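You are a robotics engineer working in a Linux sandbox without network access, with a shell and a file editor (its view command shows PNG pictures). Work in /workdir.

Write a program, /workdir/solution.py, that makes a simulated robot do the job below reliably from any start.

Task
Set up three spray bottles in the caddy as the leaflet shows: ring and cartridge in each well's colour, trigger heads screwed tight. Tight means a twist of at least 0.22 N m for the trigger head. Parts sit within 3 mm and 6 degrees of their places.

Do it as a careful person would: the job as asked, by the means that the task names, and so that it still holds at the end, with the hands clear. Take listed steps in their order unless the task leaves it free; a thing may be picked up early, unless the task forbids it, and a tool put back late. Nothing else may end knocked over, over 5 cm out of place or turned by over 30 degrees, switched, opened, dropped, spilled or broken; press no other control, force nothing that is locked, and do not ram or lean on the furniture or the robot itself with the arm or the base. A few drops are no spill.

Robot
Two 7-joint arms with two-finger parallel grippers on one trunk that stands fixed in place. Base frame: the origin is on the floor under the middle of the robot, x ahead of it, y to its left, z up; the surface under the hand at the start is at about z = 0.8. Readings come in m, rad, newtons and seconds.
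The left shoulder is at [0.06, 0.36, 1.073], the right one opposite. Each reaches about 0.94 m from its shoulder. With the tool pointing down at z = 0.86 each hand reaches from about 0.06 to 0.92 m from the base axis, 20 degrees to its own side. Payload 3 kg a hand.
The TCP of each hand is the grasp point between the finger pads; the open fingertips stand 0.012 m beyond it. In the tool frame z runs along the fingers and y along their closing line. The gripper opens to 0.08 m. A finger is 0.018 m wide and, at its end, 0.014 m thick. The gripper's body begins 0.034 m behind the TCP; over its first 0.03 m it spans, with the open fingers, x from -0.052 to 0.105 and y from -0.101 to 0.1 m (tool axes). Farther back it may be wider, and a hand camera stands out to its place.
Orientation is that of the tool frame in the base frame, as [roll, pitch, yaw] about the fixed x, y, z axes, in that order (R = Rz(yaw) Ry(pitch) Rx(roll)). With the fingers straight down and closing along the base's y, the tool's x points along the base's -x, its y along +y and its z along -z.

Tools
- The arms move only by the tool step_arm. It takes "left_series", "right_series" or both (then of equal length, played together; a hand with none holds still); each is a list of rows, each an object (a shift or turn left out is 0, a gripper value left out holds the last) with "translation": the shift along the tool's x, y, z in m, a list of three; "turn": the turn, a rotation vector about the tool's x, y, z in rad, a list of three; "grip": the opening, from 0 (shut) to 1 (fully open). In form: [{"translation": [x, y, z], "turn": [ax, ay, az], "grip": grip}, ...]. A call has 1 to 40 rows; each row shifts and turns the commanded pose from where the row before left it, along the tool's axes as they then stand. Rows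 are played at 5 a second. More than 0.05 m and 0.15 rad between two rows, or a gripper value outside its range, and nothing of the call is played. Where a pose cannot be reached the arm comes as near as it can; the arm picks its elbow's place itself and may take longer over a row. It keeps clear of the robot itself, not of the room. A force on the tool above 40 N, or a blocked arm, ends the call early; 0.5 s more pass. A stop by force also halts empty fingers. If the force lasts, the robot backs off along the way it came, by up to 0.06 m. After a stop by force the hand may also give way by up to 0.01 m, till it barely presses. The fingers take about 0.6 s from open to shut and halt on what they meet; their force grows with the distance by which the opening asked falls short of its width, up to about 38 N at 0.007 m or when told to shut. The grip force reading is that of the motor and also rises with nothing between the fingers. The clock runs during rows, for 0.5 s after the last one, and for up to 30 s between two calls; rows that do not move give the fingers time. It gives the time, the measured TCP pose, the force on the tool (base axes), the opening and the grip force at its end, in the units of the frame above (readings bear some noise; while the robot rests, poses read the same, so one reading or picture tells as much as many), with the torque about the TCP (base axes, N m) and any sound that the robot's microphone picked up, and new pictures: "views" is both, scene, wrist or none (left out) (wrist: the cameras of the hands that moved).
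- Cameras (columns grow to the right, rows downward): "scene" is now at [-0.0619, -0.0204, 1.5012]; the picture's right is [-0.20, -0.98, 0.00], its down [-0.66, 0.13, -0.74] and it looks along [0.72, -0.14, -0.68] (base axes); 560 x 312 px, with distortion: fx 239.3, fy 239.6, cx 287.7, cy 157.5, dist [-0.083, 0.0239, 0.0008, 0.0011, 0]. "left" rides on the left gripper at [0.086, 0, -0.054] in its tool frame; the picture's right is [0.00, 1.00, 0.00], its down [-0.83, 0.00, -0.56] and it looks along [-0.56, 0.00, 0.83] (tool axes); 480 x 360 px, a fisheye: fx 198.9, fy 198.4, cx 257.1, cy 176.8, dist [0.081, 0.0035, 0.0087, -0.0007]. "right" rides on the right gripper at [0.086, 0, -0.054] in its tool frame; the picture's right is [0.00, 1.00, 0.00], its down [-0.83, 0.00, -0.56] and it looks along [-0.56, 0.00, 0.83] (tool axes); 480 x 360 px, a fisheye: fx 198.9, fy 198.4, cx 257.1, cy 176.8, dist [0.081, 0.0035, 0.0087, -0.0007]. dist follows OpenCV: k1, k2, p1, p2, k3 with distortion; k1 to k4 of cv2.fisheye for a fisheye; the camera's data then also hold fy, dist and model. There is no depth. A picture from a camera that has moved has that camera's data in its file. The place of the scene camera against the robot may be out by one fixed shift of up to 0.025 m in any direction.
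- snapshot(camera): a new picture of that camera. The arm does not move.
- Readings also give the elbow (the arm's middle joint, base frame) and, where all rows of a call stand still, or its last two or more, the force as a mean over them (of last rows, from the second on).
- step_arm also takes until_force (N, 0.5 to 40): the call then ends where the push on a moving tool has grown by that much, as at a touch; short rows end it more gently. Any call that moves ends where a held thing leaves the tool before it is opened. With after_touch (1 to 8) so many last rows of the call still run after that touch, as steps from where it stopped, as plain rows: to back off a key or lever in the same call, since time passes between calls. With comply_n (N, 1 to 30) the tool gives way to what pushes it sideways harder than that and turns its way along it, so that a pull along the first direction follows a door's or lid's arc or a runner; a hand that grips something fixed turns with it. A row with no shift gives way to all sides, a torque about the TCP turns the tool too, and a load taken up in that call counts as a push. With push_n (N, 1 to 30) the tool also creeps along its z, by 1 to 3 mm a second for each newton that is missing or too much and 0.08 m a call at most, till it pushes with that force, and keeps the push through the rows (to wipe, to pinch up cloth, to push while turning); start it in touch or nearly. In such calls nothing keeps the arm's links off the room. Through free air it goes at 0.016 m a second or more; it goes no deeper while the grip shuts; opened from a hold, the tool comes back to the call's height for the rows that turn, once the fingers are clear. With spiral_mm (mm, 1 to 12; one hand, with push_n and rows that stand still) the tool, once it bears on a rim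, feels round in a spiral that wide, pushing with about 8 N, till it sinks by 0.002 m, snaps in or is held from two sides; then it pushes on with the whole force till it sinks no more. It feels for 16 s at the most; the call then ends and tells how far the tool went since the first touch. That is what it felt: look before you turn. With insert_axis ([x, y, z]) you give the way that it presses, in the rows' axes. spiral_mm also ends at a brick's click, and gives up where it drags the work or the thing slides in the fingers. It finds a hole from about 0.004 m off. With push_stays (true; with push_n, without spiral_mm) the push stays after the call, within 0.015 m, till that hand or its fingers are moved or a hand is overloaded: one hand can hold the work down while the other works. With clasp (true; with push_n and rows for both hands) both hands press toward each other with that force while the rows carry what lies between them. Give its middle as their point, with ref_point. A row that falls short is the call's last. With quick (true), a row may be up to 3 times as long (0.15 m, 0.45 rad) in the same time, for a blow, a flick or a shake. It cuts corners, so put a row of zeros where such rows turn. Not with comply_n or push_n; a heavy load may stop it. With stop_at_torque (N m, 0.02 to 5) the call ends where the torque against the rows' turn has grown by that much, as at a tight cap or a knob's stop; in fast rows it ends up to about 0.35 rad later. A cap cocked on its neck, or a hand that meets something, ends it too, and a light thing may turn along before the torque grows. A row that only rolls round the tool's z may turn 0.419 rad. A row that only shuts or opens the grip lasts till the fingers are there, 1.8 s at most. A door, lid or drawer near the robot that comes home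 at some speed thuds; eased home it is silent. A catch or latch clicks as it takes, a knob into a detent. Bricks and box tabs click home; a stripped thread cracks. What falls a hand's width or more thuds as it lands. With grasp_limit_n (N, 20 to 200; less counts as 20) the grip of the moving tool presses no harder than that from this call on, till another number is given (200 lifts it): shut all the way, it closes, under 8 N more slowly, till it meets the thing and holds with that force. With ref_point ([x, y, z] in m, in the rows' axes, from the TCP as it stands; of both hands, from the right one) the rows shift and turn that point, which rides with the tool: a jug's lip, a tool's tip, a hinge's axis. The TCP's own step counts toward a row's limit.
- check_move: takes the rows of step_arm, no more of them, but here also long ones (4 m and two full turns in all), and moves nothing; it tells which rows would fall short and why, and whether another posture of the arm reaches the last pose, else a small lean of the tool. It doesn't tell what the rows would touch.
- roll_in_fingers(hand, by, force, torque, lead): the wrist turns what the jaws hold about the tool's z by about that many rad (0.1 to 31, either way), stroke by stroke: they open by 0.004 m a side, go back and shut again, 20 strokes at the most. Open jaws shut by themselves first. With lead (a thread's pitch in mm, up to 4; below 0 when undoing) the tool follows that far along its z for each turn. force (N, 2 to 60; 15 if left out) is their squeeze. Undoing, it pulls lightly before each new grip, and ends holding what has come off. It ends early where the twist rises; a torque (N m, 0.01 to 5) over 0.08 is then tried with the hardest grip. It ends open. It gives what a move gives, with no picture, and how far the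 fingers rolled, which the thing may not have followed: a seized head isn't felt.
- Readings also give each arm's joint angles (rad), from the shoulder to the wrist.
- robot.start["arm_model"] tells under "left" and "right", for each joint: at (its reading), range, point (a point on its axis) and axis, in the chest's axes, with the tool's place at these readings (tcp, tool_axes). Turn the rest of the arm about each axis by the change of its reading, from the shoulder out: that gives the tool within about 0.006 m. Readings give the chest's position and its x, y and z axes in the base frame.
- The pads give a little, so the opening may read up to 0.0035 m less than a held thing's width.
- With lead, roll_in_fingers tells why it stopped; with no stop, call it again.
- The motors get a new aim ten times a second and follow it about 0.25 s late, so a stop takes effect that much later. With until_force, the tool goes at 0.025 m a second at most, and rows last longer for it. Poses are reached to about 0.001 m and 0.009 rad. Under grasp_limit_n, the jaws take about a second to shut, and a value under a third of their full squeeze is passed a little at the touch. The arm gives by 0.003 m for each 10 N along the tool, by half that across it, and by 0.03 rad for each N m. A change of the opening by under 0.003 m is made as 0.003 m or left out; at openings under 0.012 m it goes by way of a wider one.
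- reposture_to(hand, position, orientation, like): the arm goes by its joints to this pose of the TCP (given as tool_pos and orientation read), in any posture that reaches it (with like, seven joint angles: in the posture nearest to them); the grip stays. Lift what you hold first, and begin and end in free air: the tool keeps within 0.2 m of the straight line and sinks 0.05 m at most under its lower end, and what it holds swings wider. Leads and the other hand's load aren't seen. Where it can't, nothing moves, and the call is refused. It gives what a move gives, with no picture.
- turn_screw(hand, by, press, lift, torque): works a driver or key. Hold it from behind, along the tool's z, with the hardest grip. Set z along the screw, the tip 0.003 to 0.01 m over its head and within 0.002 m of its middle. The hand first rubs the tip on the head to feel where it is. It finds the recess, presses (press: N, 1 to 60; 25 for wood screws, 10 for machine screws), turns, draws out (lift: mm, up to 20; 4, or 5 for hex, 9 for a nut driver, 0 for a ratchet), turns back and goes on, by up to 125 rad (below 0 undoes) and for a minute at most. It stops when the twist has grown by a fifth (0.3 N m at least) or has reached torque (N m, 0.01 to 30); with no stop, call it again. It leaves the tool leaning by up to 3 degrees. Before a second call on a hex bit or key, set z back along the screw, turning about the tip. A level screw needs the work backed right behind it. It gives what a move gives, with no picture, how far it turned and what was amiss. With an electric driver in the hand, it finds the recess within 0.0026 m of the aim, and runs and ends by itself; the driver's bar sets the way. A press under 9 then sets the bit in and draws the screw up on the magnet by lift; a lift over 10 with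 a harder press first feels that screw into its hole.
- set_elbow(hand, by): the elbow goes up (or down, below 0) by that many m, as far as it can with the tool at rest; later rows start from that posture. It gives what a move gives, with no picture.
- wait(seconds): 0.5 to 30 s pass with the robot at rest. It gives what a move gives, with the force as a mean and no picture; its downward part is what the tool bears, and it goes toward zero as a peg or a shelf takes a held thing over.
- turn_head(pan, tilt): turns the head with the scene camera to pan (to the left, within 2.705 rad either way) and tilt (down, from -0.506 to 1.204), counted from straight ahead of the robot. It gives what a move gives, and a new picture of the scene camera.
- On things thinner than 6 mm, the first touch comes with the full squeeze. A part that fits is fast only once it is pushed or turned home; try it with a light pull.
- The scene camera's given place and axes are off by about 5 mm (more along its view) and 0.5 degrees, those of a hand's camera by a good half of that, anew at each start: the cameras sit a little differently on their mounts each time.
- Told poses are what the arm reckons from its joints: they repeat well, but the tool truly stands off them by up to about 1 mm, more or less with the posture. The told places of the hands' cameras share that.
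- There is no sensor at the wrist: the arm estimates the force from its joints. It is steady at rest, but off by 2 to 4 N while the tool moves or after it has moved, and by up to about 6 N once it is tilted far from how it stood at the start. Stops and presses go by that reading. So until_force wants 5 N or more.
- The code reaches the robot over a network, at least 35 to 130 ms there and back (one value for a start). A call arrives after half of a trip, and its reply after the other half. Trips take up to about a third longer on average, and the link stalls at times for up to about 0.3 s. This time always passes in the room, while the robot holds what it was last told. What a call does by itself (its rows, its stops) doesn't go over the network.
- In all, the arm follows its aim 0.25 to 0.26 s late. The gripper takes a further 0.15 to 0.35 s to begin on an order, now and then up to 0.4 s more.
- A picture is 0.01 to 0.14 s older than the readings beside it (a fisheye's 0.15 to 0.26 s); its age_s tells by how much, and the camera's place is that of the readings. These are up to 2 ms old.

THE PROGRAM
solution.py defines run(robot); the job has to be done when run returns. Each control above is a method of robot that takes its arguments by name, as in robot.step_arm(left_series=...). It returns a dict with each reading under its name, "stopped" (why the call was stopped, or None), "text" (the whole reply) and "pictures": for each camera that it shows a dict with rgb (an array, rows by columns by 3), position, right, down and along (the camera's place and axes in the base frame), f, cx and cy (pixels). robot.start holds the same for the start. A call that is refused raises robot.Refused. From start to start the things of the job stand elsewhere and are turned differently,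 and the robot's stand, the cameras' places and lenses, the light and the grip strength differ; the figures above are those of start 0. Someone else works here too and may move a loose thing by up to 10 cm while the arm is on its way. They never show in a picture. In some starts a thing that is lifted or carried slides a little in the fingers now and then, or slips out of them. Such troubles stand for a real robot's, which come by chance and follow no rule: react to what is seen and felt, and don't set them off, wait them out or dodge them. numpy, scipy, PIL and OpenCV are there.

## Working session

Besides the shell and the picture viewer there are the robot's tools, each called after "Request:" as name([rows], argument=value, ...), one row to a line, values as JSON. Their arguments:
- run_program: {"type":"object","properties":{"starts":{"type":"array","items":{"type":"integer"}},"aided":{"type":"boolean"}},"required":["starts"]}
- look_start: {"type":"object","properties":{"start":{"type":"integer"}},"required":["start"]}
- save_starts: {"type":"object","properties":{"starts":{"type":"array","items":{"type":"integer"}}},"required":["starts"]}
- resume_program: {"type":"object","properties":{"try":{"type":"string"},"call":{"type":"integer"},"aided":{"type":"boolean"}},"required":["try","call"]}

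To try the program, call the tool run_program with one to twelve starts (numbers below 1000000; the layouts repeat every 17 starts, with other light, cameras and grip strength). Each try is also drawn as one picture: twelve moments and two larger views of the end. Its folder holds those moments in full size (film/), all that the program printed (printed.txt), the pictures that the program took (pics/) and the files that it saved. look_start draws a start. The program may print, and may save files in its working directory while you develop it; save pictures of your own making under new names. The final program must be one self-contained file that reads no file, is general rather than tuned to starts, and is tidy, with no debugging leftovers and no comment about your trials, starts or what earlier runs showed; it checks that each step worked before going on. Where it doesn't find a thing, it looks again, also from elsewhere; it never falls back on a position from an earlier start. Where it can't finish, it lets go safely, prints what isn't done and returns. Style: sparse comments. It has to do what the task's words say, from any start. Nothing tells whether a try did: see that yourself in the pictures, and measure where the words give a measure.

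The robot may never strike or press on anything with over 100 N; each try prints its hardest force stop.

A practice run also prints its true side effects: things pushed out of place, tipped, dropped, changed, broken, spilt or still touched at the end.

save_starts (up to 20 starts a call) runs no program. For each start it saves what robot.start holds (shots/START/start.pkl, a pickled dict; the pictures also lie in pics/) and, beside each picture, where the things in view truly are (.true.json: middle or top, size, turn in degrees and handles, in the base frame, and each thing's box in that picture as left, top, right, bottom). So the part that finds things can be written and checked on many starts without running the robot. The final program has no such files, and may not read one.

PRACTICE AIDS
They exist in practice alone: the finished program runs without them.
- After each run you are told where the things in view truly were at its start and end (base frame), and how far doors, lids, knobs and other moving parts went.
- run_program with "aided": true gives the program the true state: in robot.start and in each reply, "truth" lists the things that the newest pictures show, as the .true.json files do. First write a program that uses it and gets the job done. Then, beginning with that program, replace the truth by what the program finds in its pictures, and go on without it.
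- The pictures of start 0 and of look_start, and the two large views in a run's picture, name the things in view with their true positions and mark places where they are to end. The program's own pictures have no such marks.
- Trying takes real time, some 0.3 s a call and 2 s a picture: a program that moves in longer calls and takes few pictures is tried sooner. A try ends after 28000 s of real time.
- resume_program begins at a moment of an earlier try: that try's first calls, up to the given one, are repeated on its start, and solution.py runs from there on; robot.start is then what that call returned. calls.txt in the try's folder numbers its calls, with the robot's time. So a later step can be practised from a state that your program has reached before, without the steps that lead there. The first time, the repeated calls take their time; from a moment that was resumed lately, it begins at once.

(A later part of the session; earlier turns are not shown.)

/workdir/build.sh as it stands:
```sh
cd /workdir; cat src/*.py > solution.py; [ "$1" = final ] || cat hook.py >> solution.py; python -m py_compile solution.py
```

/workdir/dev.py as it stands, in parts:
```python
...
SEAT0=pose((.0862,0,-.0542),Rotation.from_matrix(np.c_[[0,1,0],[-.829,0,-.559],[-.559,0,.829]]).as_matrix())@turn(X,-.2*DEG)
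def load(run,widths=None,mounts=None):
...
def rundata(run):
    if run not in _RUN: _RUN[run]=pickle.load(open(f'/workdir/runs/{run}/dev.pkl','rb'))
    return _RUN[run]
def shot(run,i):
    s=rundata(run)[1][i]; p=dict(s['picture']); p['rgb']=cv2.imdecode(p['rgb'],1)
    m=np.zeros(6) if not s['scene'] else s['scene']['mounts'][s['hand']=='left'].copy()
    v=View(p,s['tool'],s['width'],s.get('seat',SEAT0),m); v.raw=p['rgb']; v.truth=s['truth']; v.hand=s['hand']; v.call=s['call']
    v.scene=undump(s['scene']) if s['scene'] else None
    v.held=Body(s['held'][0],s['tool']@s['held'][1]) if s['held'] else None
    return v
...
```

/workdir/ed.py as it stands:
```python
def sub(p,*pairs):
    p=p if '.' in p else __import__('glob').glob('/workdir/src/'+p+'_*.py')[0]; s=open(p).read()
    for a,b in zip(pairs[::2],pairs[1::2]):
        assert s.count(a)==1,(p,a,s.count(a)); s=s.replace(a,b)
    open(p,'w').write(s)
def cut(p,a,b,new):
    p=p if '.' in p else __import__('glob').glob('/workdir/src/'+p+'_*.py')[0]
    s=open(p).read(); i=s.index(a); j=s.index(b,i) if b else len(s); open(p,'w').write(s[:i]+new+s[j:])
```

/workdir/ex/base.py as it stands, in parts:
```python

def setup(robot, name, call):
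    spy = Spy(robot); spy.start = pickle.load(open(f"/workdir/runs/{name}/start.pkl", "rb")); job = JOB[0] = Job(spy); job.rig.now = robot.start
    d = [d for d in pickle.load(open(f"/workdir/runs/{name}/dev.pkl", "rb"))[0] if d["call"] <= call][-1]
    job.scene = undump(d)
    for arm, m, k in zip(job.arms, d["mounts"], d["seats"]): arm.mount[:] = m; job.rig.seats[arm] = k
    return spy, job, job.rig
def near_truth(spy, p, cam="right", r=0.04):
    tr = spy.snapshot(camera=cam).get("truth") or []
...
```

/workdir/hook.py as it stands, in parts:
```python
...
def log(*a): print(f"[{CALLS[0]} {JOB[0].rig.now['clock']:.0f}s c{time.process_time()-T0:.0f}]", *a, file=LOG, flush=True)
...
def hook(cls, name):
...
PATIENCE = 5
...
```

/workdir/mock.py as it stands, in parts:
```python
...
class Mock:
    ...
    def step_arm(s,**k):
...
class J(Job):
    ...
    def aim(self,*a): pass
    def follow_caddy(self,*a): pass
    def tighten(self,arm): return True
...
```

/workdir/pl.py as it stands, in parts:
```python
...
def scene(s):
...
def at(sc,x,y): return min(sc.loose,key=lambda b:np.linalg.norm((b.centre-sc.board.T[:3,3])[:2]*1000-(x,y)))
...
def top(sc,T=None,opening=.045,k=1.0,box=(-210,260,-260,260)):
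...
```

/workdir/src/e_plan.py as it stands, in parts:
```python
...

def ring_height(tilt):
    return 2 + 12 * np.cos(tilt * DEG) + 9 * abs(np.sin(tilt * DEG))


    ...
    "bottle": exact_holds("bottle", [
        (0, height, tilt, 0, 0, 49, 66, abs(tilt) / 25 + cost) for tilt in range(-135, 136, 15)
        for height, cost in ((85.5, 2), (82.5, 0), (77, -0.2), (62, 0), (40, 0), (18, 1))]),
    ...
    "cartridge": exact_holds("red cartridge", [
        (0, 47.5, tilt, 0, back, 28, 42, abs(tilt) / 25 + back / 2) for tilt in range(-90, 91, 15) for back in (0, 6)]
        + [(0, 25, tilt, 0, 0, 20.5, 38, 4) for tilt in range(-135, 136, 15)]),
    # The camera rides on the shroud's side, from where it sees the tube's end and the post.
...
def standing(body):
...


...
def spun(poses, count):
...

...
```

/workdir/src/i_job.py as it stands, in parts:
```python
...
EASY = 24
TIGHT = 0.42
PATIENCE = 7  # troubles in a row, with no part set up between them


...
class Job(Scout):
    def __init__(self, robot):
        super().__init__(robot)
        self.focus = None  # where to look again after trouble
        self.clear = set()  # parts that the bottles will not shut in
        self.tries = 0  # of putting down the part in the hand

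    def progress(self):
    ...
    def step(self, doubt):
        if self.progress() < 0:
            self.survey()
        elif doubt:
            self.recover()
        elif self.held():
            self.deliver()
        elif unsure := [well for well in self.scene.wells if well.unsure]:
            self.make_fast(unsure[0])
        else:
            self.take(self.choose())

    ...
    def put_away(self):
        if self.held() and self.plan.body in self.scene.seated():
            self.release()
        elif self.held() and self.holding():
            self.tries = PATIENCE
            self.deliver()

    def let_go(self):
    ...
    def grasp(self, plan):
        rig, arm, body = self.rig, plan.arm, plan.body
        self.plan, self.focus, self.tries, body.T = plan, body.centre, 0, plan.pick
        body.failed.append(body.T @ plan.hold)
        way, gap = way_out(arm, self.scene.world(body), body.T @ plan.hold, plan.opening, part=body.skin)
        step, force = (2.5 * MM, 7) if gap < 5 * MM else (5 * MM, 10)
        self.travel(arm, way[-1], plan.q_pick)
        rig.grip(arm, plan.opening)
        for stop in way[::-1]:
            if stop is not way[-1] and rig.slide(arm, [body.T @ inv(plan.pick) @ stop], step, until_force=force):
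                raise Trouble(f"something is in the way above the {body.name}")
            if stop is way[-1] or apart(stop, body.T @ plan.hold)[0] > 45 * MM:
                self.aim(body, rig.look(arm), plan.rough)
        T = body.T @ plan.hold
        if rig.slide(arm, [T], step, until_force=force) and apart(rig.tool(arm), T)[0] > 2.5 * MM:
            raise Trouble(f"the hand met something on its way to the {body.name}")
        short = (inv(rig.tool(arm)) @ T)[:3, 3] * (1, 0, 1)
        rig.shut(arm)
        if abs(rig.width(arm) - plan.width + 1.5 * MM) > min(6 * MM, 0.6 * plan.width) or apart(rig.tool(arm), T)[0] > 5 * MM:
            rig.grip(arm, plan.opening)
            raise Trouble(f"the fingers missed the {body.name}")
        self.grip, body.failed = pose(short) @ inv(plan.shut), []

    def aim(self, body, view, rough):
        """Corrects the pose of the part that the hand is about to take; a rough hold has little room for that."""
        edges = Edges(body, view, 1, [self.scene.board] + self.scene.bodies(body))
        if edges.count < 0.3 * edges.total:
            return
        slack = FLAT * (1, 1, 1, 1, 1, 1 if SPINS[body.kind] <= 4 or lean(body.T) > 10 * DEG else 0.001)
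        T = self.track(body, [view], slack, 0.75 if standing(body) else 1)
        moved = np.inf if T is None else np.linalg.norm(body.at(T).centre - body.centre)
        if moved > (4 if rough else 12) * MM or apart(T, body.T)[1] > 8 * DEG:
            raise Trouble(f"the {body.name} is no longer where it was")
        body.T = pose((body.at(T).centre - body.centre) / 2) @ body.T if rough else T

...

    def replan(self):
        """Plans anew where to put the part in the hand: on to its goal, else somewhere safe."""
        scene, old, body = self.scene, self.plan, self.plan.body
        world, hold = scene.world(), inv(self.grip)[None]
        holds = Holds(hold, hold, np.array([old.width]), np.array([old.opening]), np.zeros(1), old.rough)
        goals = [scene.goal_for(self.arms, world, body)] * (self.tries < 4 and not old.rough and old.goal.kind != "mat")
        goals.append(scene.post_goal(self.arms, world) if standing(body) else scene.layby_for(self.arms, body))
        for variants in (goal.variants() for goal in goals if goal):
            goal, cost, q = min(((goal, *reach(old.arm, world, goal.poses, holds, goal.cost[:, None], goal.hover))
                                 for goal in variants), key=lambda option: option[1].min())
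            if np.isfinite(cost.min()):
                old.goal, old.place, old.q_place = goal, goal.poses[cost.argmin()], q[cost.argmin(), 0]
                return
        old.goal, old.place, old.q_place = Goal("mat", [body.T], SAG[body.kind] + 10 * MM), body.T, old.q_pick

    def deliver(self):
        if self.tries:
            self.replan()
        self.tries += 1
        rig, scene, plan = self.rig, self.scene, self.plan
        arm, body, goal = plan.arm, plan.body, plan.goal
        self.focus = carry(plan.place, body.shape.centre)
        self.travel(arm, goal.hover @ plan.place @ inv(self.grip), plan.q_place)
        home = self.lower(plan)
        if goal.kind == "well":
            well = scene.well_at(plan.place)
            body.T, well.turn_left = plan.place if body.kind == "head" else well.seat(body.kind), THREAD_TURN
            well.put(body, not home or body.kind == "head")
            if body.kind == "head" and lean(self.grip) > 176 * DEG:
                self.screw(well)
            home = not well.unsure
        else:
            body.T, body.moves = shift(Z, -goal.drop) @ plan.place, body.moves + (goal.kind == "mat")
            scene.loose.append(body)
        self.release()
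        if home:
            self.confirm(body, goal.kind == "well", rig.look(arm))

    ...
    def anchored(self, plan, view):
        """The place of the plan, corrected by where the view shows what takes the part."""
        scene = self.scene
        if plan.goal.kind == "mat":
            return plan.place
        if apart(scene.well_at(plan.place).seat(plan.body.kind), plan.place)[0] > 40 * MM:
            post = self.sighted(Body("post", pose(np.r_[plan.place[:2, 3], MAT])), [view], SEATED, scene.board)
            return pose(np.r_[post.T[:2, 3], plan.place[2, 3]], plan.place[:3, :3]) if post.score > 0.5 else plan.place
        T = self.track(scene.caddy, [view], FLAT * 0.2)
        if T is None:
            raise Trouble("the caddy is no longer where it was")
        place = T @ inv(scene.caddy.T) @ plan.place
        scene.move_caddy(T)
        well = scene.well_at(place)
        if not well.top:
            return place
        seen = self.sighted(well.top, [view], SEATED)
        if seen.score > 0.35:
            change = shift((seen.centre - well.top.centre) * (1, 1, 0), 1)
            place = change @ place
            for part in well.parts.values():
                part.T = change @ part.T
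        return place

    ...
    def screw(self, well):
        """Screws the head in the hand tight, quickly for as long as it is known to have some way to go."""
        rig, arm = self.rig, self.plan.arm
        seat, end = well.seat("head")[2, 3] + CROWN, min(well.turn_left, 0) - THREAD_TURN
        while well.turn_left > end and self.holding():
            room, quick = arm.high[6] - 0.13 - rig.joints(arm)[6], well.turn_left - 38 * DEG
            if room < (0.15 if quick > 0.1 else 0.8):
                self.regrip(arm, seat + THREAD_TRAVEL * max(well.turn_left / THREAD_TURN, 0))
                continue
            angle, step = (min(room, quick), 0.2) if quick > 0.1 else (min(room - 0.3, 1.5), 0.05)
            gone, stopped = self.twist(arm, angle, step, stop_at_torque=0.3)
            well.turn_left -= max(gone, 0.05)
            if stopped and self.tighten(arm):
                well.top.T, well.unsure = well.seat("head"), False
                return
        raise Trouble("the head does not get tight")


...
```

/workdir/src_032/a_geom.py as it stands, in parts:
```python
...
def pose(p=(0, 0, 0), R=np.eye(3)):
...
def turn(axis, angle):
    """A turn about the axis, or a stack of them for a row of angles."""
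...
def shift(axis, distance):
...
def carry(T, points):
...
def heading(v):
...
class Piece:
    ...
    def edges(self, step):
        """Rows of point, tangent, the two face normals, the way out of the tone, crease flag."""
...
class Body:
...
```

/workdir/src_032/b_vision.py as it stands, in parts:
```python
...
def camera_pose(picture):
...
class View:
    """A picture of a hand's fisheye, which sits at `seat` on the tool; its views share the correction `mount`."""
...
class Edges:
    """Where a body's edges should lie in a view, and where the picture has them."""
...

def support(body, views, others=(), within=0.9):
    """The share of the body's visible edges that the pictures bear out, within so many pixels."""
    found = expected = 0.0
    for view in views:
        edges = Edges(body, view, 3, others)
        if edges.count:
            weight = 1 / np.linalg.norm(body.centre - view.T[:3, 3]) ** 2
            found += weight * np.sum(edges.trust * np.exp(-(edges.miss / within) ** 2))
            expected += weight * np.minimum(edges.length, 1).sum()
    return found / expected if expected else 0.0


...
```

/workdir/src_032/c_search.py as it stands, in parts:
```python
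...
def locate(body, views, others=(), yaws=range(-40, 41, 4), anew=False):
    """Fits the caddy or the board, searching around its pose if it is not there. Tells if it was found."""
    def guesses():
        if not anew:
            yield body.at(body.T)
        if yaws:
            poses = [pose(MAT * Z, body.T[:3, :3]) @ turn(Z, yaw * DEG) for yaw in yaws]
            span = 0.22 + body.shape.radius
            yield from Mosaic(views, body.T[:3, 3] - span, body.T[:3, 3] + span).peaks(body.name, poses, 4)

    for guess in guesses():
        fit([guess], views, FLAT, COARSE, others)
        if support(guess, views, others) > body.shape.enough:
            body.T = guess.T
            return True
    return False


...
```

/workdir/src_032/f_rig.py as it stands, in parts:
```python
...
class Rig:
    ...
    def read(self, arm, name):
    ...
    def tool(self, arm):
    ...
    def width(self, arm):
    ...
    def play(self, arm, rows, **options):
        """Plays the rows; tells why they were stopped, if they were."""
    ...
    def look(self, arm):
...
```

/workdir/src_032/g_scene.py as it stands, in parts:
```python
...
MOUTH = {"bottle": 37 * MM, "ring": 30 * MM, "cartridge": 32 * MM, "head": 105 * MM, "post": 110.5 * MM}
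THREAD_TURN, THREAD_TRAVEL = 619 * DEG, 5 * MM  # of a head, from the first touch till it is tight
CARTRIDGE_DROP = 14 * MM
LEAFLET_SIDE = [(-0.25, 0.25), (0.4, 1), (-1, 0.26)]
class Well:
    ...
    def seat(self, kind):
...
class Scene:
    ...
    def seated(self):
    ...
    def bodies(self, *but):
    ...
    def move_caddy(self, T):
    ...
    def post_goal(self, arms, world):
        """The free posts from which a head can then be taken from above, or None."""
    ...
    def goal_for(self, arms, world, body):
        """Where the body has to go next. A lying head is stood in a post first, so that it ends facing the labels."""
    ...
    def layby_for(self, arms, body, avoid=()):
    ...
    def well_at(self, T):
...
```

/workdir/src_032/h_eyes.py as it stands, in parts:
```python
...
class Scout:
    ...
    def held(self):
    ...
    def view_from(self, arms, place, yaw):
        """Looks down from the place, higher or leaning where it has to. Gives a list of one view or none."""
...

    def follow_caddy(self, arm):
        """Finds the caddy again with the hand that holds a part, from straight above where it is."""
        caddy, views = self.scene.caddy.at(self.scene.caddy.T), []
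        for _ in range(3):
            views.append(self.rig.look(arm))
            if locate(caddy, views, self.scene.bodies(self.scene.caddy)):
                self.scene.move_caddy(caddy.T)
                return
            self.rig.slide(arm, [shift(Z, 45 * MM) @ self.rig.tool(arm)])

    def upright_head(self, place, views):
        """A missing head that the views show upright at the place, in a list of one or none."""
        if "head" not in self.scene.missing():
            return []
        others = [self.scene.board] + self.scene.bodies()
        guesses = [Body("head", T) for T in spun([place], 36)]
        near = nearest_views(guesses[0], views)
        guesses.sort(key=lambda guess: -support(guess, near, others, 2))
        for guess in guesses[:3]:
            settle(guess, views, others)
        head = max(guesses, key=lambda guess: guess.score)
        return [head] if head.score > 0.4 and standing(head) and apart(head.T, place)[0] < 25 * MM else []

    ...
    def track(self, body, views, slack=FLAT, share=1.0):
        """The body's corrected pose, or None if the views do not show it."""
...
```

```bash
cd /workdir && export OMP_NUM_THREADS=1 && cat > t39.py <<'E'
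from dev import *
import json
def fview(run,i,width):
    f=glob.glob(f'runs/{run}/pics/{i:03d}_*.json')[0]; j=json.load(open(f)); j['rgb']=cv2.imread(f[:-4]+'png')[...,::-1]
    C=camera_pose(j); return View(j,C@inv(SEAT0),width,SEAT0,np.zeros(6))
if __name__=='__main__':
  R='033_start103'
  for i in (249,286,290,313,316,319):
    v=fview(R,i,0.027 if i>250 else 0.042); c=Body('caddy',pose((0.635,-0.2305,MAT))); e=Edges(c,v,3); s=support(c,[v])
    ok=locate(c,[v]); e2=Edges(c,v,3)
    print(i,'count',e.count,e.total,'s %.2f'%s,ok,c.T[:3,3],'%.0f'%(heading(c.T[:3,0])/DEG),e2.count,'%.2f'%support(c,[v]))
  # usual counts at hovers
  for run in sorted(glob.glob('runs/032_*')):
    run=run[5:]; S=rundata(run)[1]; out=[]
    for i,s in enumerate(S):
        if s['held'] and s['scene']:
            v=shot(run,i); e=Edges(v.scene.caddy,v,3,v.scene.bodies(v.scene.caddy)+[v.held]); out.append(f"{s['held'][0].split()[-1][0]}{100*e.count/e.total:.0f}")
    print(run,*out)
E
python t39.py
```

```text
249 count 239 239 s 0.42 False [ 0.635  -0.2305  0.812 ] 0 239 0.42
286 count 0 239 s 0.00 False [ 0.635  -0.2305  0.812 ] 0 0 0.00
290 count 0 239 s 0.00 True [ 0.9853 -0.5205  0.812 ] -13 18 0.58
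313 count 90 186 s 0.23 False [ 0.635  -0.2305  0.812 ] 0 90 0.23
316 count 95 186 s 0.31 True [ 0.6348 -0.2329  0.812 ] 0 93 0.51
319 count 99 186 s 0.44 True [ 0.635  -0.2337  0.812 ] 1 97 0.56
032_start12 b68 b85 b82 r63 r45 r86 r47 r48 c81 c45 c58 c76 h12 h0 h18 h78 h76 h66 h20 h0 h18 h67 h56 h26 h0 h22 h51 h42
032_start15 h34 b65 b76 b55 r52 r61 r50 c83 c82 c51 h0 h14 h81 h70 h32 h0 h13 h75 h54 h41 h0 h14 h52 h42
032_start22 h34 r21 b25 b49 b76 b76 b76 r52 r47 r79 c77 c83 c84 h0 h17 h78 h69 h3 h42 h63 h60 h19 h0 h8 h8 h0 h0 h37 h48 h42
032_start23 b92 b71 b56 r52 r48 r79 c82 c82 c72 h21 h0 h15 h80 h72 h85 h0 h15 h68 h61 h20 h10 h49 h51 h43
032_start25 b65 b81 b68 r46 r55 r90 c83 c82 c19 h39 h0 h13 h77 h66 h54 h2 h33 h64 h57 h0 h0 h16 h50 h41
032_start27 b69 b69 b83 r47 r51 r53 c82 c72 c15 h0 h15 h78 h68 h76 h0 h13 h67 h58 h97 h0 h15 h48 h47 h41
032_start33 b69 b67 b80 r47 r55 r52 c82 c77 c32 h93 h0 h18 h77 h67 h67 h0 h17 h63 h57 h40 h0 h17 h53 h41
032_start34 h22 b70 b82 b48 r49 r54 r47 c84 c79 c34 h0 h13 h77 h65 h33 h0 h13 h59 h47 h10 h0 h13 h71 h65
032_start38 h42 h4 b67 b80 b5 b58 r50 r53 r53 c78 c83 c83 h0 h16 h75 h64 h45 h0 h17 h54 h44 h35 h0 h15 h75 h61
032_start45 h67 r24 c25 b69 b81 b69 r47 r53 r56 c84 c53 c27 h0 h17 h74 h65 h0 h15 h52 h45 h31 h0 h15 h75 h62
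```

```bash
cd /workdir && grep -h -B4 "SCREWED" runs/032_start34/log.txt | cut -c1-120 | head -20; python - <<'E'
import re,glob
for f in sorted(glob.glob('runs/032_*/log.txt')):
    L=open(f).read().split('\n'); out=[]
    for i,l in enumerate(L):
        if 'SCREWED' in l:
            tw=[x for x in L[i-8:i] if ' twist ' in x]; ti=[x for x in L[i-3:i] if 'tighten' in x][-1]; tr=[x for x in L[i:i+6] if 'track head' in x][0]
            out.append(f"to{l.split()[-1]} w{tw[0].split('w')[-1]}>{tw[-1].split('w')[-1]} st{ti.split()[-3]} tq{ti.split()[-1]} yaw{tr.split()[-1]}")
    print(f[9:16],' | '.join(out))
E
```

```text
[351 742s c158]   twist 54 z0.9675 tq 0.01 w20.7
[352 742s c158]   stop: step_arm stopped in row 17 (right hand): the torque grew by the amount asked; the commanded pose
[352 747s c158]   twist 42 z0.9673 tq -0.04 w21.1
[354 750s c158]   tighten True steps 2 tq 0.55
[354 750s c158]   SCREWED to -6.8
--
[440 963s c193]   tighten False steps 2 tq 0.09
[441 963s c193]   stop: step_arm stopped in row 9 (right hand): the torque grew by the amount asked; the commanded pose 
[441 965s c193]   twist 20 z0.9681 tq 0.19 w21.1
[443 968s c193]   tighten True steps 2 tq 0.63
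[443 968s c193]   SCREWED to -8.5
--
[533 1177s c214]   twist 53 z0.9670 tq 0.05 w20.7
[534 1177s c214]   stop: step_arm stopped in row 19 (right hand): the torque grew by the amount asked; the commanded pos
[534 1182s c214]   twist 47 z0.9671 tq 0.15 w20.7
[537 1185s c214]   tighten True steps 3 tq 0.54
[537 1185s c214]   SCREWED to -13.4
start12 to-10.7 w18.4>21.6 st2 tq0.43 yaw-90.0 | to-9.2 w18.4>21.6 st2 tq0.50 yaw-88.0 | to-11.5 w18.4>21.6 st3 tq0.55 yaw-90.0
start15 to-6.2 w20.9>20.9 st3 tq0.53 yaw-88.0 | to-10.5 w18.3>20.9 st2 tq0.59 yaw-91.0 | to-8.3 w18.3>20.9 st3 tq0.43 yaw-90.0
start22 to-15.0 w18.4>21.8 st3 tq0.63 yaw-93.0 | to-10.0 w21.4>21.6 st2 tq0.56 yaw-89.0 | to-11.9 w21.4>21.3 st4 tq0.44 yaw-89.0
start23 to-10.2 w19.0>21.5 st2 tq0.57 yaw-90.0 | to-10.6 w18.5>21.7 st2 tq0.50 yaw-89.0 | to-7.8 w18.5>21.5 st2 tq0.46 yaw-88.0
start25 to-11.9 w18.5>21.5 st3 tq0.45 yaw-90.0 | to-7.8 w19.0>21.5 st2 tq0.46 yaw-87.0 | to-10.5 w18.5>21.6 st2 tq0.43 yaw-89.0
start27 to-11.5 w19.0>21.4 st2 tq0.59 yaw-90.0 | to-9.6 w19.0>21.4 st2 tq0.47 yaw-89.0 | to-10.0 w18.4>21.4 st2 tq0.43 yaw-90.0
start33 to-12.9 w18.6>21.5 st2 tq0.57 yaw-91.0 | to-10.1 w18.6>21.5 st2 tq0.56 yaw-89.0 | to-9.9 w18.6>21.7 st2 tq0.48 yaw-88.0
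start34 to-6.8 w18.1>21.1 st2 tq0.55 yaw-88.0 | to-8.5 w20.7>21.1 st2 tq0.63 yaw-89.0 | to-13.4 w20.7>20.7 st3 tq0.54 yaw-95.0
start38 to-7.5 w19.0>21.1 st2 tq0.62 yaw-88.0 | to-9.0 w21.0>21.0 st4 tq0.58 yaw-89.0 | to-11.7 w21.1>21.0 st2 tq0.49 yaw-93.0
start45 to-7.0 w19.1>20.9 st2 tq0.49 yaw-90.0 | to-8.8 w19.1>21.2 st2 tq0.71 yaw-89.0 | to-9.0 w19.1>21.2 st2 tq0.56 yaw-89.0
```

```bash
cd /workdir && grep -n "PLAN head\|SCREW" runs/032_start22/log.txt | cut -c1-110 | head; cat > solution.py <<'E'
import numpy as np
def run(robot):
    def show(tag,r):
        T=robot.snapshot(camera='scene').get('truth',[])+robot.snapshot(camera='right').get('truth',[])+robot.snapshot(camera='left').get('truth',[])
        T={(t['name'][:7],round(t['centre'][1],2),t['yaw']) for t in T if t['name'] in('trigger head','square bottle') and t['centre'][2]>.872}
        print(tag,r[hand+'_gripper_width'],r[hand+'_torque'][2],round(np.degrees(r[hand+'_orientation'][2]),1),sorted(T))
    s=robot.start; hand=min(('left','right'),key=lambda h:s[h+'_tool_pos'][2])
    show('0',s)
    for k in range(6):
        r=robot.step_arm(**{hand+'_series':[{'turn':[0,0,-np.radians(3)]},{},{}]}); show(3*k+3,r)
    r=robot.step_arm(**{hand+'_series':[{'grip':0.55},{},{},{}]}); show('open',r)
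E
```

```text
2:[43 69s c90] PLAN head [76 28 25] -> mat [ 183 -145   39] right cost 15 rough False w36 o45 z102 tilt 7/6
81:[286 580s c153] PLAN head [ 116 -183   24] -> post [ 115 -120    4] right cost 4 rough False w36 o45 z103 t
91:[310 635s c164] PLAN head [ 103 -116   81] -> well [-34  -1  18] right cost 1 rough False w21 o44 z149 tilt
99:[330 683s c169]   SCREW from -101.0 z0.9792 j7 -1.18
107:[344 724s c170]   SCREWED to -15.0
111:[348 731s c172] PLAN head [-108  105   26] -> post [ 115 -120    4] right cost 8 rough False w36 o45 z103 
118:[370 788s c182] PLAN head [ 104 -113   81] -> well [ -35 -101   18] right cost 3 rough False w21 o44 z149 
125:[390 835s c187]   SCREW from -100.7 z0.9794 j7 -1.34
138:[406 882s c187]   SCREWED to -10.0
142:[410 889s c198] PLAN head [-135 -154   25] -> mat [ -85 -215   39] right cost 8 rough True w4 o14 z78 tilt
```

Request:
resume_program(try="032_start22", call=344, aided=true)

```text
start 22: the program ran to its end; ended at 738 s after 31 calls; force stops 0; side effects: none; picture: runs/035_start22/film.png
truly, at the start (base frame, m): square bottle middle [0.681, 0.097, 0.87], turned 34.0 degrees; red code ring middle [0.773, -0.289, 0.818], turned -5.0 degrees; red refill cartridge middle [0.682, -0.619, 0.836], turned -98.0 degrees; square bottle middle [0.765, 0.043, 0.87], turned -95.0 degrees; blue code ring middle [0.504, -0.496, 0.816], turned -62.0 degrees; blue refill cartridge middle [0.66, -0.566, 0.836], turned 176.0 degrees; square bottle middle [0.541, 0.096, 0.87], turned 149.0 degrees; green code ring middle [0.52, -0.62, 0.815], turned 118.0 degrees; green refill cartridge middle [0.55, -0.243, 0.836], turned -68.0 degrees; trigger head middle [0.746, -0.202, 0.836], turned -141.0 degrees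; trigger head middle [0.562, -0.125, 0.836], turned -136.0 degrees; trigger head middle [0.535, -0.384, 0.836], turned 66.0 degrees; bottle caddy middle [0.635, -0.23, 0.833], turned -90.0 degrees; bottle caddy board middle [0.67, -0.23, 0.863], turned -90.0 degrees; bottle caddy leaflet middle [0.675, 0.423, 0.933], turned -94.0 degrees; sponge middle [0.94, -0.31, 0.816]
truly, at the end (base frame, m): square bottle middle [0.635, -0.23, 0.874], turned 178.0 degrees; red code ring middle [0.634, -0.131, 0.908], turned -4.0 degrees; red refill cartridge middle [0.698, -0.539, 0.824], turned -148.0 degrees; square bottle middle [0.634, -0.331, 0.874], turned 90.0 degrees; blue code ring middle [0.635, -0.23, 0.908], turned -75.0 degrees; square bottle middle [0.634, -0.13, 0.874], turned 0.0 degrees; green code ring middle [0.634, -0.331, 0.908], turned -54.0 degrees; green refill cartridge middle [0.635, -0.331, 0.911], turned -65.0 degrees; trigger head middle [0.642, -0.241, 0.904], turned 31.0 degrees; trigger head middle [0.562, -0.125, 0.836], turned -136.0 degrees; trigger head middle [0.535, -0.384, 0.836], turned 66.0 degrees; bottle caddy middle [0.635, -0.23, 0.833], turned -90.0 degrees; bottle caddy board middle [0.67, -0.23, 0.863], turned -90.0 degrees; sponge middle [0.94, -0.31, 0.816]; nail brush middle [0.95, -0.44, 0.817], turned -20.0 degrees; spray head middle [1.021, -0.028, 0.945], turned -97.0 degrees
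truly, parts that move: blue trigger turns from 0 (shut) to 30 (open) degrees: -0 at the start, -0 to -0 on the way, -0 at the end; top drawer slides from 0 (shut) to 475 (open) mm: 0 at the start, 0 to 0 on the way, 0 at the end; right double base unit door turns from 0 (shut) to 108 (open) degrees: 0 at the start, 0 to 0 on the way, 0 at the end; left double base unit door turns from 0 (shut) to 108 (open) degrees: 0 at the start, 0 to 0 on the way, 0 at the end; kitchen cleaner trigger turns from 0 (shut) to 20 (open) degrees: -0 at the start, -0 to -0 on the way, -0 at the end
0 0.0445 -0.12 -59.5 [('square ', -0.33, 90.0), ('square ', -0.23, 178.0), ('square ', -0.13, 0.0), ('trigger', -0.24, 31.0)]
3 0.0445 0.07 -56.3 [('square ', -0.33, 90.0), ('square ', -0.23, 178.0), ('square ', -0.13, 0.0), ('trigger', -0.24, 31.0)]
6 0.0445 0.01 -53.5 [('square ', -0.33, 90.0), ('square ', -0.23, 178.0), ('square ', -0.13, 0.0), ('trigger', -0.24, 31.0)]
9 0.0445 0.18 -50.6 [('square ', -0.33, 90.0), ('square ', -0.23, 178.0), ('square ', -0.13, 0.0), ('trigger', -0.24, 31.0)]
12 0.0445 0.14 -47.4 [('square ', -0.33, 90.0), ('square ', -0.23, 178.0), ('square ', -0.13, 0.0), ('trigger', -0.24, 31.0)]
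15 0.0445 -0.16 -44.6 [('square ', -0.33, 90.0), ('square ', -0.23, 178.0), ('square ', -0.13, 0.0), ('trigger', -0.24, 31.0)]
18 0.0445 -0.12 -41.4 [('square ', -0.33, 90.0), ('square ', -0.23, 178.0), ('square ', -0.13, 0.0), ('trigger', -0.24, 31.0)]
open 0.0445 -0.11 -41.4 [('square ', -0.33, 90.0), ('square ', -0.23, 178.0), ('square ', -0.13, 0.0), ('trigger', -0.24, 31.0)]
```

```bash
cd /workdir && sed -n 338,347p runs/032_start22/calls.txt; grep -c refused runs/032_start22/log.txt; grep -n "PLAN.*cartridge\|TROUBLE" runs/032_start22/log.txt | cut -c1-140; python tl.py 032_start22 15 cartridge 2>&1 | cut -c1-150 | head -20
```

```text
338 714.7 s step_arm
339 720.6 s step_arm
340 721.8 s step_arm
341 723.0 s step_arm
342 724.1 s step_arm
343 726.3 s step_arm
344 729.9 s step_arm
345 730.9 s wait
346 731.0 s snapshot
347 735.4 s reposture_to
2
14:[79 178s c100] TROUBLE the red ring is not where it was put
63:[232 475s c139] PLAN blue cartridge [  -9 -336   24] -> well [-34  -1  89] right cost 2 rough False w28 o42 z48 tilt 0/0
69:[252 515s c144] PLAN red cartridge [  13 -389   24] -> well [-35  98  89] right cost 2 rough False w28 o42 z48 tilt 0/0
75:[269 548s c148] PLAN green cartridge [-120  -13   24] -> well [ -35 -102   89] right cost 3 rough False w28 o42 z48 tilt 0/0
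151:[444 968s c206] TROUBLE the head has swung in the fingers
#42 c245 blue refill cartri [-24 335 149]
#43 c252 blue refill cartri [  0   0 -74]
#45 c262 red refill cartrid [-47 488 149]
#46 c269 red refill cartrid [ -1   0 -74]
#48 c279 green refill cartr [ 86 -88 149]
#49 c286 green refill cartr [ -2  -1 -74]
```

Request:
resume_program(try="032_start22", call=342, aided=true)

```text
start 22: the program ran to its end; ended at 734 s after 31 calls; force stops 0; side effects: none; picture: runs/036_start22/film.png
truly, at the start (base frame, m): square bottle middle [0.681, 0.097, 0.87], turned 34.0 degrees; red code ring middle [0.773, -0.289, 0.818], turned -5.0 degrees; red refill cartridge middle [0.682, -0.619, 0.836], turned -98.0 degrees; square bottle middle [0.765, 0.043, 0.87], turned -95.0 degrees; blue code ring middle [0.504, -0.496, 0.816], turned -62.0 degrees; blue refill cartridge middle [0.66, -0.566, 0.836], turned 176.0 degrees; square bottle middle [0.541, 0.096, 0.87], turned 149.0 degrees; green code ring middle [0.52, -0.62, 0.815], turned 118.0 degrees; green refill cartridge middle [0.55, -0.243, 0.836], turned -68.0 degrees; trigger head middle [0.746, -0.202, 0.836], turned -141.0 degrees; trigger head middle [0.562, -0.125, 0.836], turned -136.0 degrees; trigger head middle [0.535, -0.384, 0.836], turned 66.0 degrees; bottle caddy middle [0.635, -0.23, 0.833], turned -90.0 degrees; bottle caddy board middle [0.67, -0.23, 0.863], turned -90.0 degrees; bottle caddy leaflet middle [0.675, 0.423, 0.933], turned -94.0 degrees; sponge middle [0.94, -0.31, 0.816]
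truly, at the end (base frame, m): square bottle middle [0.635, -0.23, 0.874], turned -180.0 degrees; red code ring middle [0.634, -0.131, 0.908], turned -4.0 degrees; red refill cartridge middle [0.698, -0.539, 0.824], turned -148.0 degrees; square bottle middle [0.635, -0.331, 0.874], turned 90.0 degrees; blue code ring middle [0.635, -0.23, 0.908], turned -73.0 degrees; square bottle middle [0.635, -0.13, 0.874], turned 0.0 degrees; green code ring middle [0.635, -0.331, 0.908], turned -54.0 degrees; green refill cartridge middle [0.635, -0.331, 0.911], turned -65.0 degrees; trigger head middle [0.645, -0.239, 0.904], turned 48.0 degrees; trigger head middle [0.562, -0.125, 0.836], turned -136.0 degrees; trigger head middle [0.535, -0.384, 0.836], turned 66.0 degrees; bottle caddy middle [0.635, -0.23, 0.833], turned -90.0 degrees; bottle caddy board middle [0.67, -0.23, 0.863], turned -90.0 degrees; sponge middle [0.94, -0.31, 0.816]; nail brush middle [0.95, -0.44, 0.817], turned -20.0 degrees; plastic tray middle [1.01, -0.09, 0.826], turned -90.0 degrees
truly, parts that move: blue trigger turns from 0 (shut) to 30 (open) degrees: -0 at the start, -0 to -0 on the way, -0 at the end; top drawer slides from 0 (shut) to 475 (open) mm: 0 at the start, 0 to 0 on the way, 0 at the end; right double base unit door turns from 0 (shut) to 108 (open) degrees: 0 at the start, 0 to 0 on the way, 0 at the end; left double base unit door turns from 0 (shut) to 108 (open) degrees: 0 at the start, 0 to 0 on the way, 0 at the end; kitchen cleaner trigger turns from 0 (shut) to 20 (open) degrees: -0 at the start, -0 to -0 on the way, -0 at the end
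0 0.0186 -0.07 -59.1 [('square ', -0.33, 90.0), ('square ', -0.23, 178.0), ('square ', -0.13, 0.0), ('trigger', -0.24, 31.0)]
3 0.0186 -0.11 -56.5 [('square ', -0.33, 90.0), ('square ', -0.23, 180.0), ('square ', -0.13, 0.0), ('trigger', -0.24, 34.0)]
6 0.0186 0.01 -53.4 [('square ', -0.33, 90.0), ('square ', -0.23, -180.0), ('square ', -0.13, 0.0), ('trigger', -0.24, 37.0)]
9 0.0186 0.25 -50.3 [('square ', -0.33, 90.0), ('square ', -0.23, -180.0), ('square ', -0.13, 0.0), ('trigger', -0.24, 40.0)]
12 0.0186 -0.13 -47.2 [('square ', -0.33, 90.0), ('square ', -0.23, -180.0), ('square ', -0.13, 0.0), ('trigger', -0.24, 43.0)]
15 0.0186 0.16 -44.4 [('square ', -0.33, 90.0), ('square ', -0.23, -179.0), ('square ', -0.13, 0.0), ('trigger', -0.24, 46.0)]
18 0.0186 -0.12 -41.5 [('square ', -0.33, 90.0), ('square ', -0.23, -179.0), ('square ', -0.13, 0.0), ('trigger', -0.24, 49.0)]
open 0.0445 -0.01 -41.5 [('square ', -0.33, 90.0), ('square ', -0.23, -180.0), ('square ', -0.13, 0.0), ('trigger', -0.24, 48.0)]
```

```bash
cd /workdir && cat > e1.py <<'E'
from ed import *
sub('b','''def support(body''','''def in_view(body, views, others=()):
    """The share of the body's edges that lie in a view, summed over the views."""
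    return sum(edges.count / max(edges.total, 1) for edges in (Edges(body, view, 1, others) for view in views))


def support(body''')
sub('c','''        if support(guess, views, others) > body.shape.enough:
            body.T = guess.T''','''        if support(guess, views, others) > body.shape.enough and in_view(guess, views, others) > 0.3:
            body.T = guess.T''')
cut('h','''    def follow_caddy''','''    def upright_head''','''    def follow_caddy(self, arm):
        """Finds the caddy again with the hand that holds a part."""
        caddy, views = self.scene.caddy.at(self.scene.caddy.T), [self.rig.look(arm)]
        for yaw in (0, 180, 90, None):
            if locate(caddy, views, self.scene.bodies(self.scene.caddy)):
                self.scene.move_caddy(caddy.T)
                return
            if yaw is not None:
                views += self.view_from([arm], caddy.T[:3, 3] + 0.34 * Z, yaw * DEG)

''')
sub('i','''        if self.held():
            self.follow_caddy(self.plan.arm)
            return
''','''        if self.held():
            if self.plan.goal.kind == "well":
                self.follow_caddy(self.plan.arm)
            return
''','''        edges = Edges(body, view, 1, [self.scene.board] + self.scene.bodies(body))
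        if edges.count < 0.3 * edges.total:
            return
''','''        if in_view(body, [view], [self.scene.board] + self.scene.bodies(body)) < 0.3:
            return
''','''        T = self.track(scene.caddy, [view], FLAT * 0.2)
        if T is None:''','''        blind = in_view(scene.caddy, [view], scene.seated()) < 0.15
        T = scene.caddy.T if blind else self.track(scene.caddy, [view], FLAT * 0.2)
        if T is None:''','''        self.tries = 0  # of putting down the part in the hand
''','''        self.tried = []  # places at which the part in the hand was to be put down
''','''            self.tries = PATIENCE
            self.deliver()
''','''            self.tried *= PATIENCE
            self.deliver()
''','''        self.plan, self.focus, self.tries, body.T = plan, body.centre, 0, plan.pick
''','''        self.plan, self.focus, self.tried, body.T = plan, body.centre, [], plan.pick
''','''        goals = [scene.goal_for(self.arms, world, body)] * (self.tries < 4 and not old.rough and old.goal.kind != "mat")
        goals.append(scene.post_goal(self.arms, world) if standing(body) else scene.layby_for(self.arms, body))
''','''        onward, tried = len(self.tried) < 4 and not old.rough and old.goal.kind != "mat", [T[:3, 3] for T in self.tried]
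        goals = [scene.goal_for(self.arms, world, body)] if onward else []
        goals.append(scene.post_goal(self.arms, world) if standing(body) else scene.layby_for(self.arms, body, tried))
''','''        if self.tries:
            self.replan()
        self.tries += 1
        rig, scene, plan = self.rig, self.scene, self.plan
''','''        if self.tried:
            self.replan()
        rig, scene, plan = self.rig, self.scene, self.plan
        self.tried.append(plan.place)
''','''                well.top.T, well.unsure = well.seat("head"), False
                return
''','''                well.top.T, well.unsure = well.seat("head"), False
                rig.play(arm, [{"turn": [0, 0, -EASE / 4]}] * 4)
                return
''','''TIGHT = 0.42
''','''TIGHT = 0.42
EASE = 14 * DEG  # back from tight: the fingers unwind, then the bottle turns off the walls of its well
''')
sub('e','''abs(tilt) / 25 + cost) for tilt in range(-135, 136, 15)''','''lean_cost(tilt) + cost) for tilt in range(-135, 136, 15)''',
'''28, 42, abs(tilt) / 25 + back / 2)''','''28, 42, lean_cost(tilt) + back / 2)''',
'''20.5, 38, 4) for''','''20.5, 38, 3 + lean_cost(tilt) / 2) for''',
'''def ring_height(tilt):''','''def lean_cost(tilt):
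    """Leaning back puts the camera below the part, from where it sees little of the well."""
    return abs(tilt) / 25 + max(-45 - tilt, 0) / 15


def ring_height(tilt):''')
sub('g','THREAD_TURN, THREAD_TRAVEL = 619 * DEG','THREAD_TURN, THREAD_TRAVEL = 619 * DEG')
E
python e1.py; grep -n "tries\|THREAD_TURN" src/*.py mock.py ex/base.py | cut -c1-170
```

```text
src/g_scene.py:8:THREAD_TURN, THREAD_TRAVEL = 619 * DEG, 5 * MM  # of a head, from the first touch till it is tight
src/g_scene.py:93:        poses = spun([well.seat("head") @ shift(Z, THREAD_TRAVEL) @ turn(Z, THREAD_TURN) for well in wells], 24)
src/i_job.py:256:            body.T, well.turn_left = plan.place if body.kind == "head" else well.seat(body.kind), THREAD_TURN
src/i_job.py:350:        """Lowers the part into its place and tells whether it got all the way; after a miss it tries a little off."""
src/i_job.py:421:        seat, end = well.seat("head")[2, 3] + CROWN, min(well.turn_left, 0) - THREAD_TURN
src/i_job.py:425:                self.regrip(arm, seat + THREAD_TRAVEL * max(well.turn_left / THREAD_TURN, 0))
```

```bash
cd /workdir && cat > e1.py <<'E'
from ed import *
sub('i','''            self.tried *= PATIENCE
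            self.deliver()
''','''            self.replan(onward=False)
            self.put_down()
''','''    def replan(self):
''','''    def replan(self, onward):
''','''        onward, tried = len(self.tried) < 4 and not old.rough and old.goal.kind != "mat", [T[:3, 3] for T in self.tried]
        goals = [scene.goal_for(self.arms, world, body)] if onward else []
        goals.append(scene.post_goal(self.arms, world) if standing(body) else scene.layby_for(self.arms, body, tried))
''','''        goals = [scene.goal_for(self.arms, world, body)] if onward else []
        avoid = [carry(T, body.shape.skin) for T in self.tried]
        goals.append(scene.post_goal(self.arms, world) if standing(body) else scene.layby_for(self.arms, body, avoid))
''','''            self.replan()
        rig, scene, plan''','''            self.replan(onward=len(self.tried) < 4 and not self.plan.rough and self.plan.goal.kind != "mat")
        self.put_down()

    def put_down(self):
        rig, scene, plan''','''EASE = 14 * DEG  # back from tight: the fingers unwind, then the bottle turns off the walls of its well
''','''WIND_UP = 9 * DEG  # of the fingers about a tight head
''','''                rig.play(arm, [{"turn": [0, 0, -EASE / 4]}] * 4)
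''','''                rig.play(arm, [{"turn": [0, 0, -(WIND_UP + PLAY) / 4]}] * 4)  # squares the bottle in its well
''')
sub('g','''CARTRIDGE_DROP =''','''PLAY = 5 * DEG  # of a bottle in its well, each way
CARTRIDGE_DROP =''','''        poses = spun([well.seat("head") @ shift(Z, THREAD_TRAVEL) @ turn(Z, THREAD_TURN) for well in wells], 24)
''','''        unscrewed = shift(Z, THREAD_TRAVEL) @ turn(Z, THREAD_TURN - PLAY)
        poses = spun([well.seat("head") @ unscrewed for well in wells], 24)
''')
E
python e1.py; cat >> hook.py <<'E'
def yaws(job, well):
    r = job.rig.robot; T = [t for c in ("scene", job.plan.arm.side) for t in r.r.snapshot(camera=c).get("truth") or []]; CALLS[0] += 2
    return sorted({(t["name"][:3], t["yaw"]) for t in T if t["name"] in ("trigger head", "square bottle") and np.linalg.norm(well.seat("bottle")[:2, 3] - t["centre"][:2]) < 0.03})
if EASELOG := True:
    @hook(Job, "tighten")
    def _(old, self, arm):
        r = old(self, arm)
        if r: log("  YAWS tight", yaws(self, self.scene.well_at(self.rig.tool(arm))))
        return r
    @hook(Job, "screw")
    def _(old, self, well):
        old(self, well); log("  YAWS eased", yaws(self, well), self.rig.width(self.plan.arm))
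E
sh build.sh; export OMP_NUM_THREADS=1; cat mock.py | head -50
```

```text
from pl import *
import warnings,traceback
class Mock:
    class Refused(Exception): pass
    def __init__(s,start):
        s.start=start; s.now={k:v for k,v in start.items() if k not in('pictures',)}; s.A={k:Arm(k,start) for k in('left','right')}; s.n=0; s.short=0; s.bad=set()
    def set(s,h,q):
        T=s.A[h].forward(q[None])[0][0]; s.now[h+'_joint angles']=q; s.now[h+'_tool_pos']=T[:3,3]; s.now[h+'_orientation']=Rotation.from_matrix(T[:3,:3]).as_euler('xyz')
    def out(s,stop=None): s.n+=1; return dict(s.now,stopped=stop)
    def reposture_to(s,hand,position,orientation,like): s.set(hand,np.array(like)); return s.out()
    def wait(s,seconds): return s.out()
    def step_arm(s,**k):
        h='left' if 'left_series' in k else 'right'; a=s.A[h]; q=np.array(s.now[h+'_joint angles']); T=a.forward(q[None])[0][0]
        for i,r in enumerate(k[h+'_series']):
            t,w=np.array(r.get('translation',[0,0,0.])),np.array(r.get('turn',[0,0,0.]))
            assert np.linalg.norm(t)<=.05 and np.linalg.norm(w)<=(.419 if not w[:2].any() and not t.any() else .15),r
            T=T@twist(np.r_[t,w])
            if 'grip' in r: assert 0<=r['grip']<=1; s.now[h+'_gripper_width']=r['grip']*.08 or s.job.plan.width-.0015
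            if t.any(): q,e=a.inverse(T[None],q[None],5,0); q=q[0]; s.short=max(s.short,e[0]); e[0]>.002 and s.bad.add(' '.join(f.name for f in traceback.extract_stack()[-6:-3])+' '+s.job.plan.body.name)
            else: q=q+np.eye(7)[6]*w[2]
        s.set(h,q); return s.out('torque' if 'stop_at_torque' in k and abs(k[h+'_series'][0]['turn'][2])<.06 else None)
class J(Job):
    def survey(self):
        for arm in self.arms: self.park(arm)
        self.scene=self.given; self.scene.zones=[]; self.views_all_over()
    def sighted(self,body,*a):
        b=body.at(body.T); b.score=1; return b
    def sits(self,*a): return True
    def seen_grip(self,*a): return self.grip
    def aim(self,*a): pass
    def follow_caddy(self,*a): pass
    def tighten(self,arm): return True
    def review(self,around=None): self.views_all_over() if around is None else self.views_around(around)
    def choose(self):
        t=time.time(); p=super().choose(); self.tc+=time.time()-t; T,P=p.pick@p.hold,p.place@p.shut
        rel=lambda x:'(%d,%d)'%tuple((x-self.scene.board.T[:3,3])[:2]*1000)
        if p.goal.kind!='well' or p.cost>12: self.o+=f' {p.body.name[0]}{p.body.kind[0].upper()}{rel(p.body.centre)}>{p.goal.kind[0]}{rel(p.place[:3,3]) if p.goal.kind=="mat" else "" if p.goal.kind=="well" else "PN"[bool((p.place-self.scene.board.T)[0,3]<.05)]}{p.arm.side[0]}{"R%d"%(p.width*1000) if p.rough else ""} c{p.cost:.0f}'+(f'g{g*1000:.1f};' if not standing(p.body) and (g:=p.least_gap(self.scene.world(p.body)))<.0049 else ';')
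        return p
_st=J.step
def st(self,d):
    try: _st(self,d)
    except Trouble: raise
    except Exception: print(traceback.format_exc()[-500:]); raise
J.step=st
Rig.look=lambda self,arm:None
warnings.simplefilter('ignore')
if __name__=='__main__':
  for s in map(int,sys.argv[1:]):
    arms,sc=scene(s); r=Mock(pickle.load(open(f'shots/{s}/start.pkl','rb'))); j=r.job=J(r); j.given=sc; j.o=''; j.tc=0; t=time.time()
    import io,contextlib; f=io.StringIO()
```

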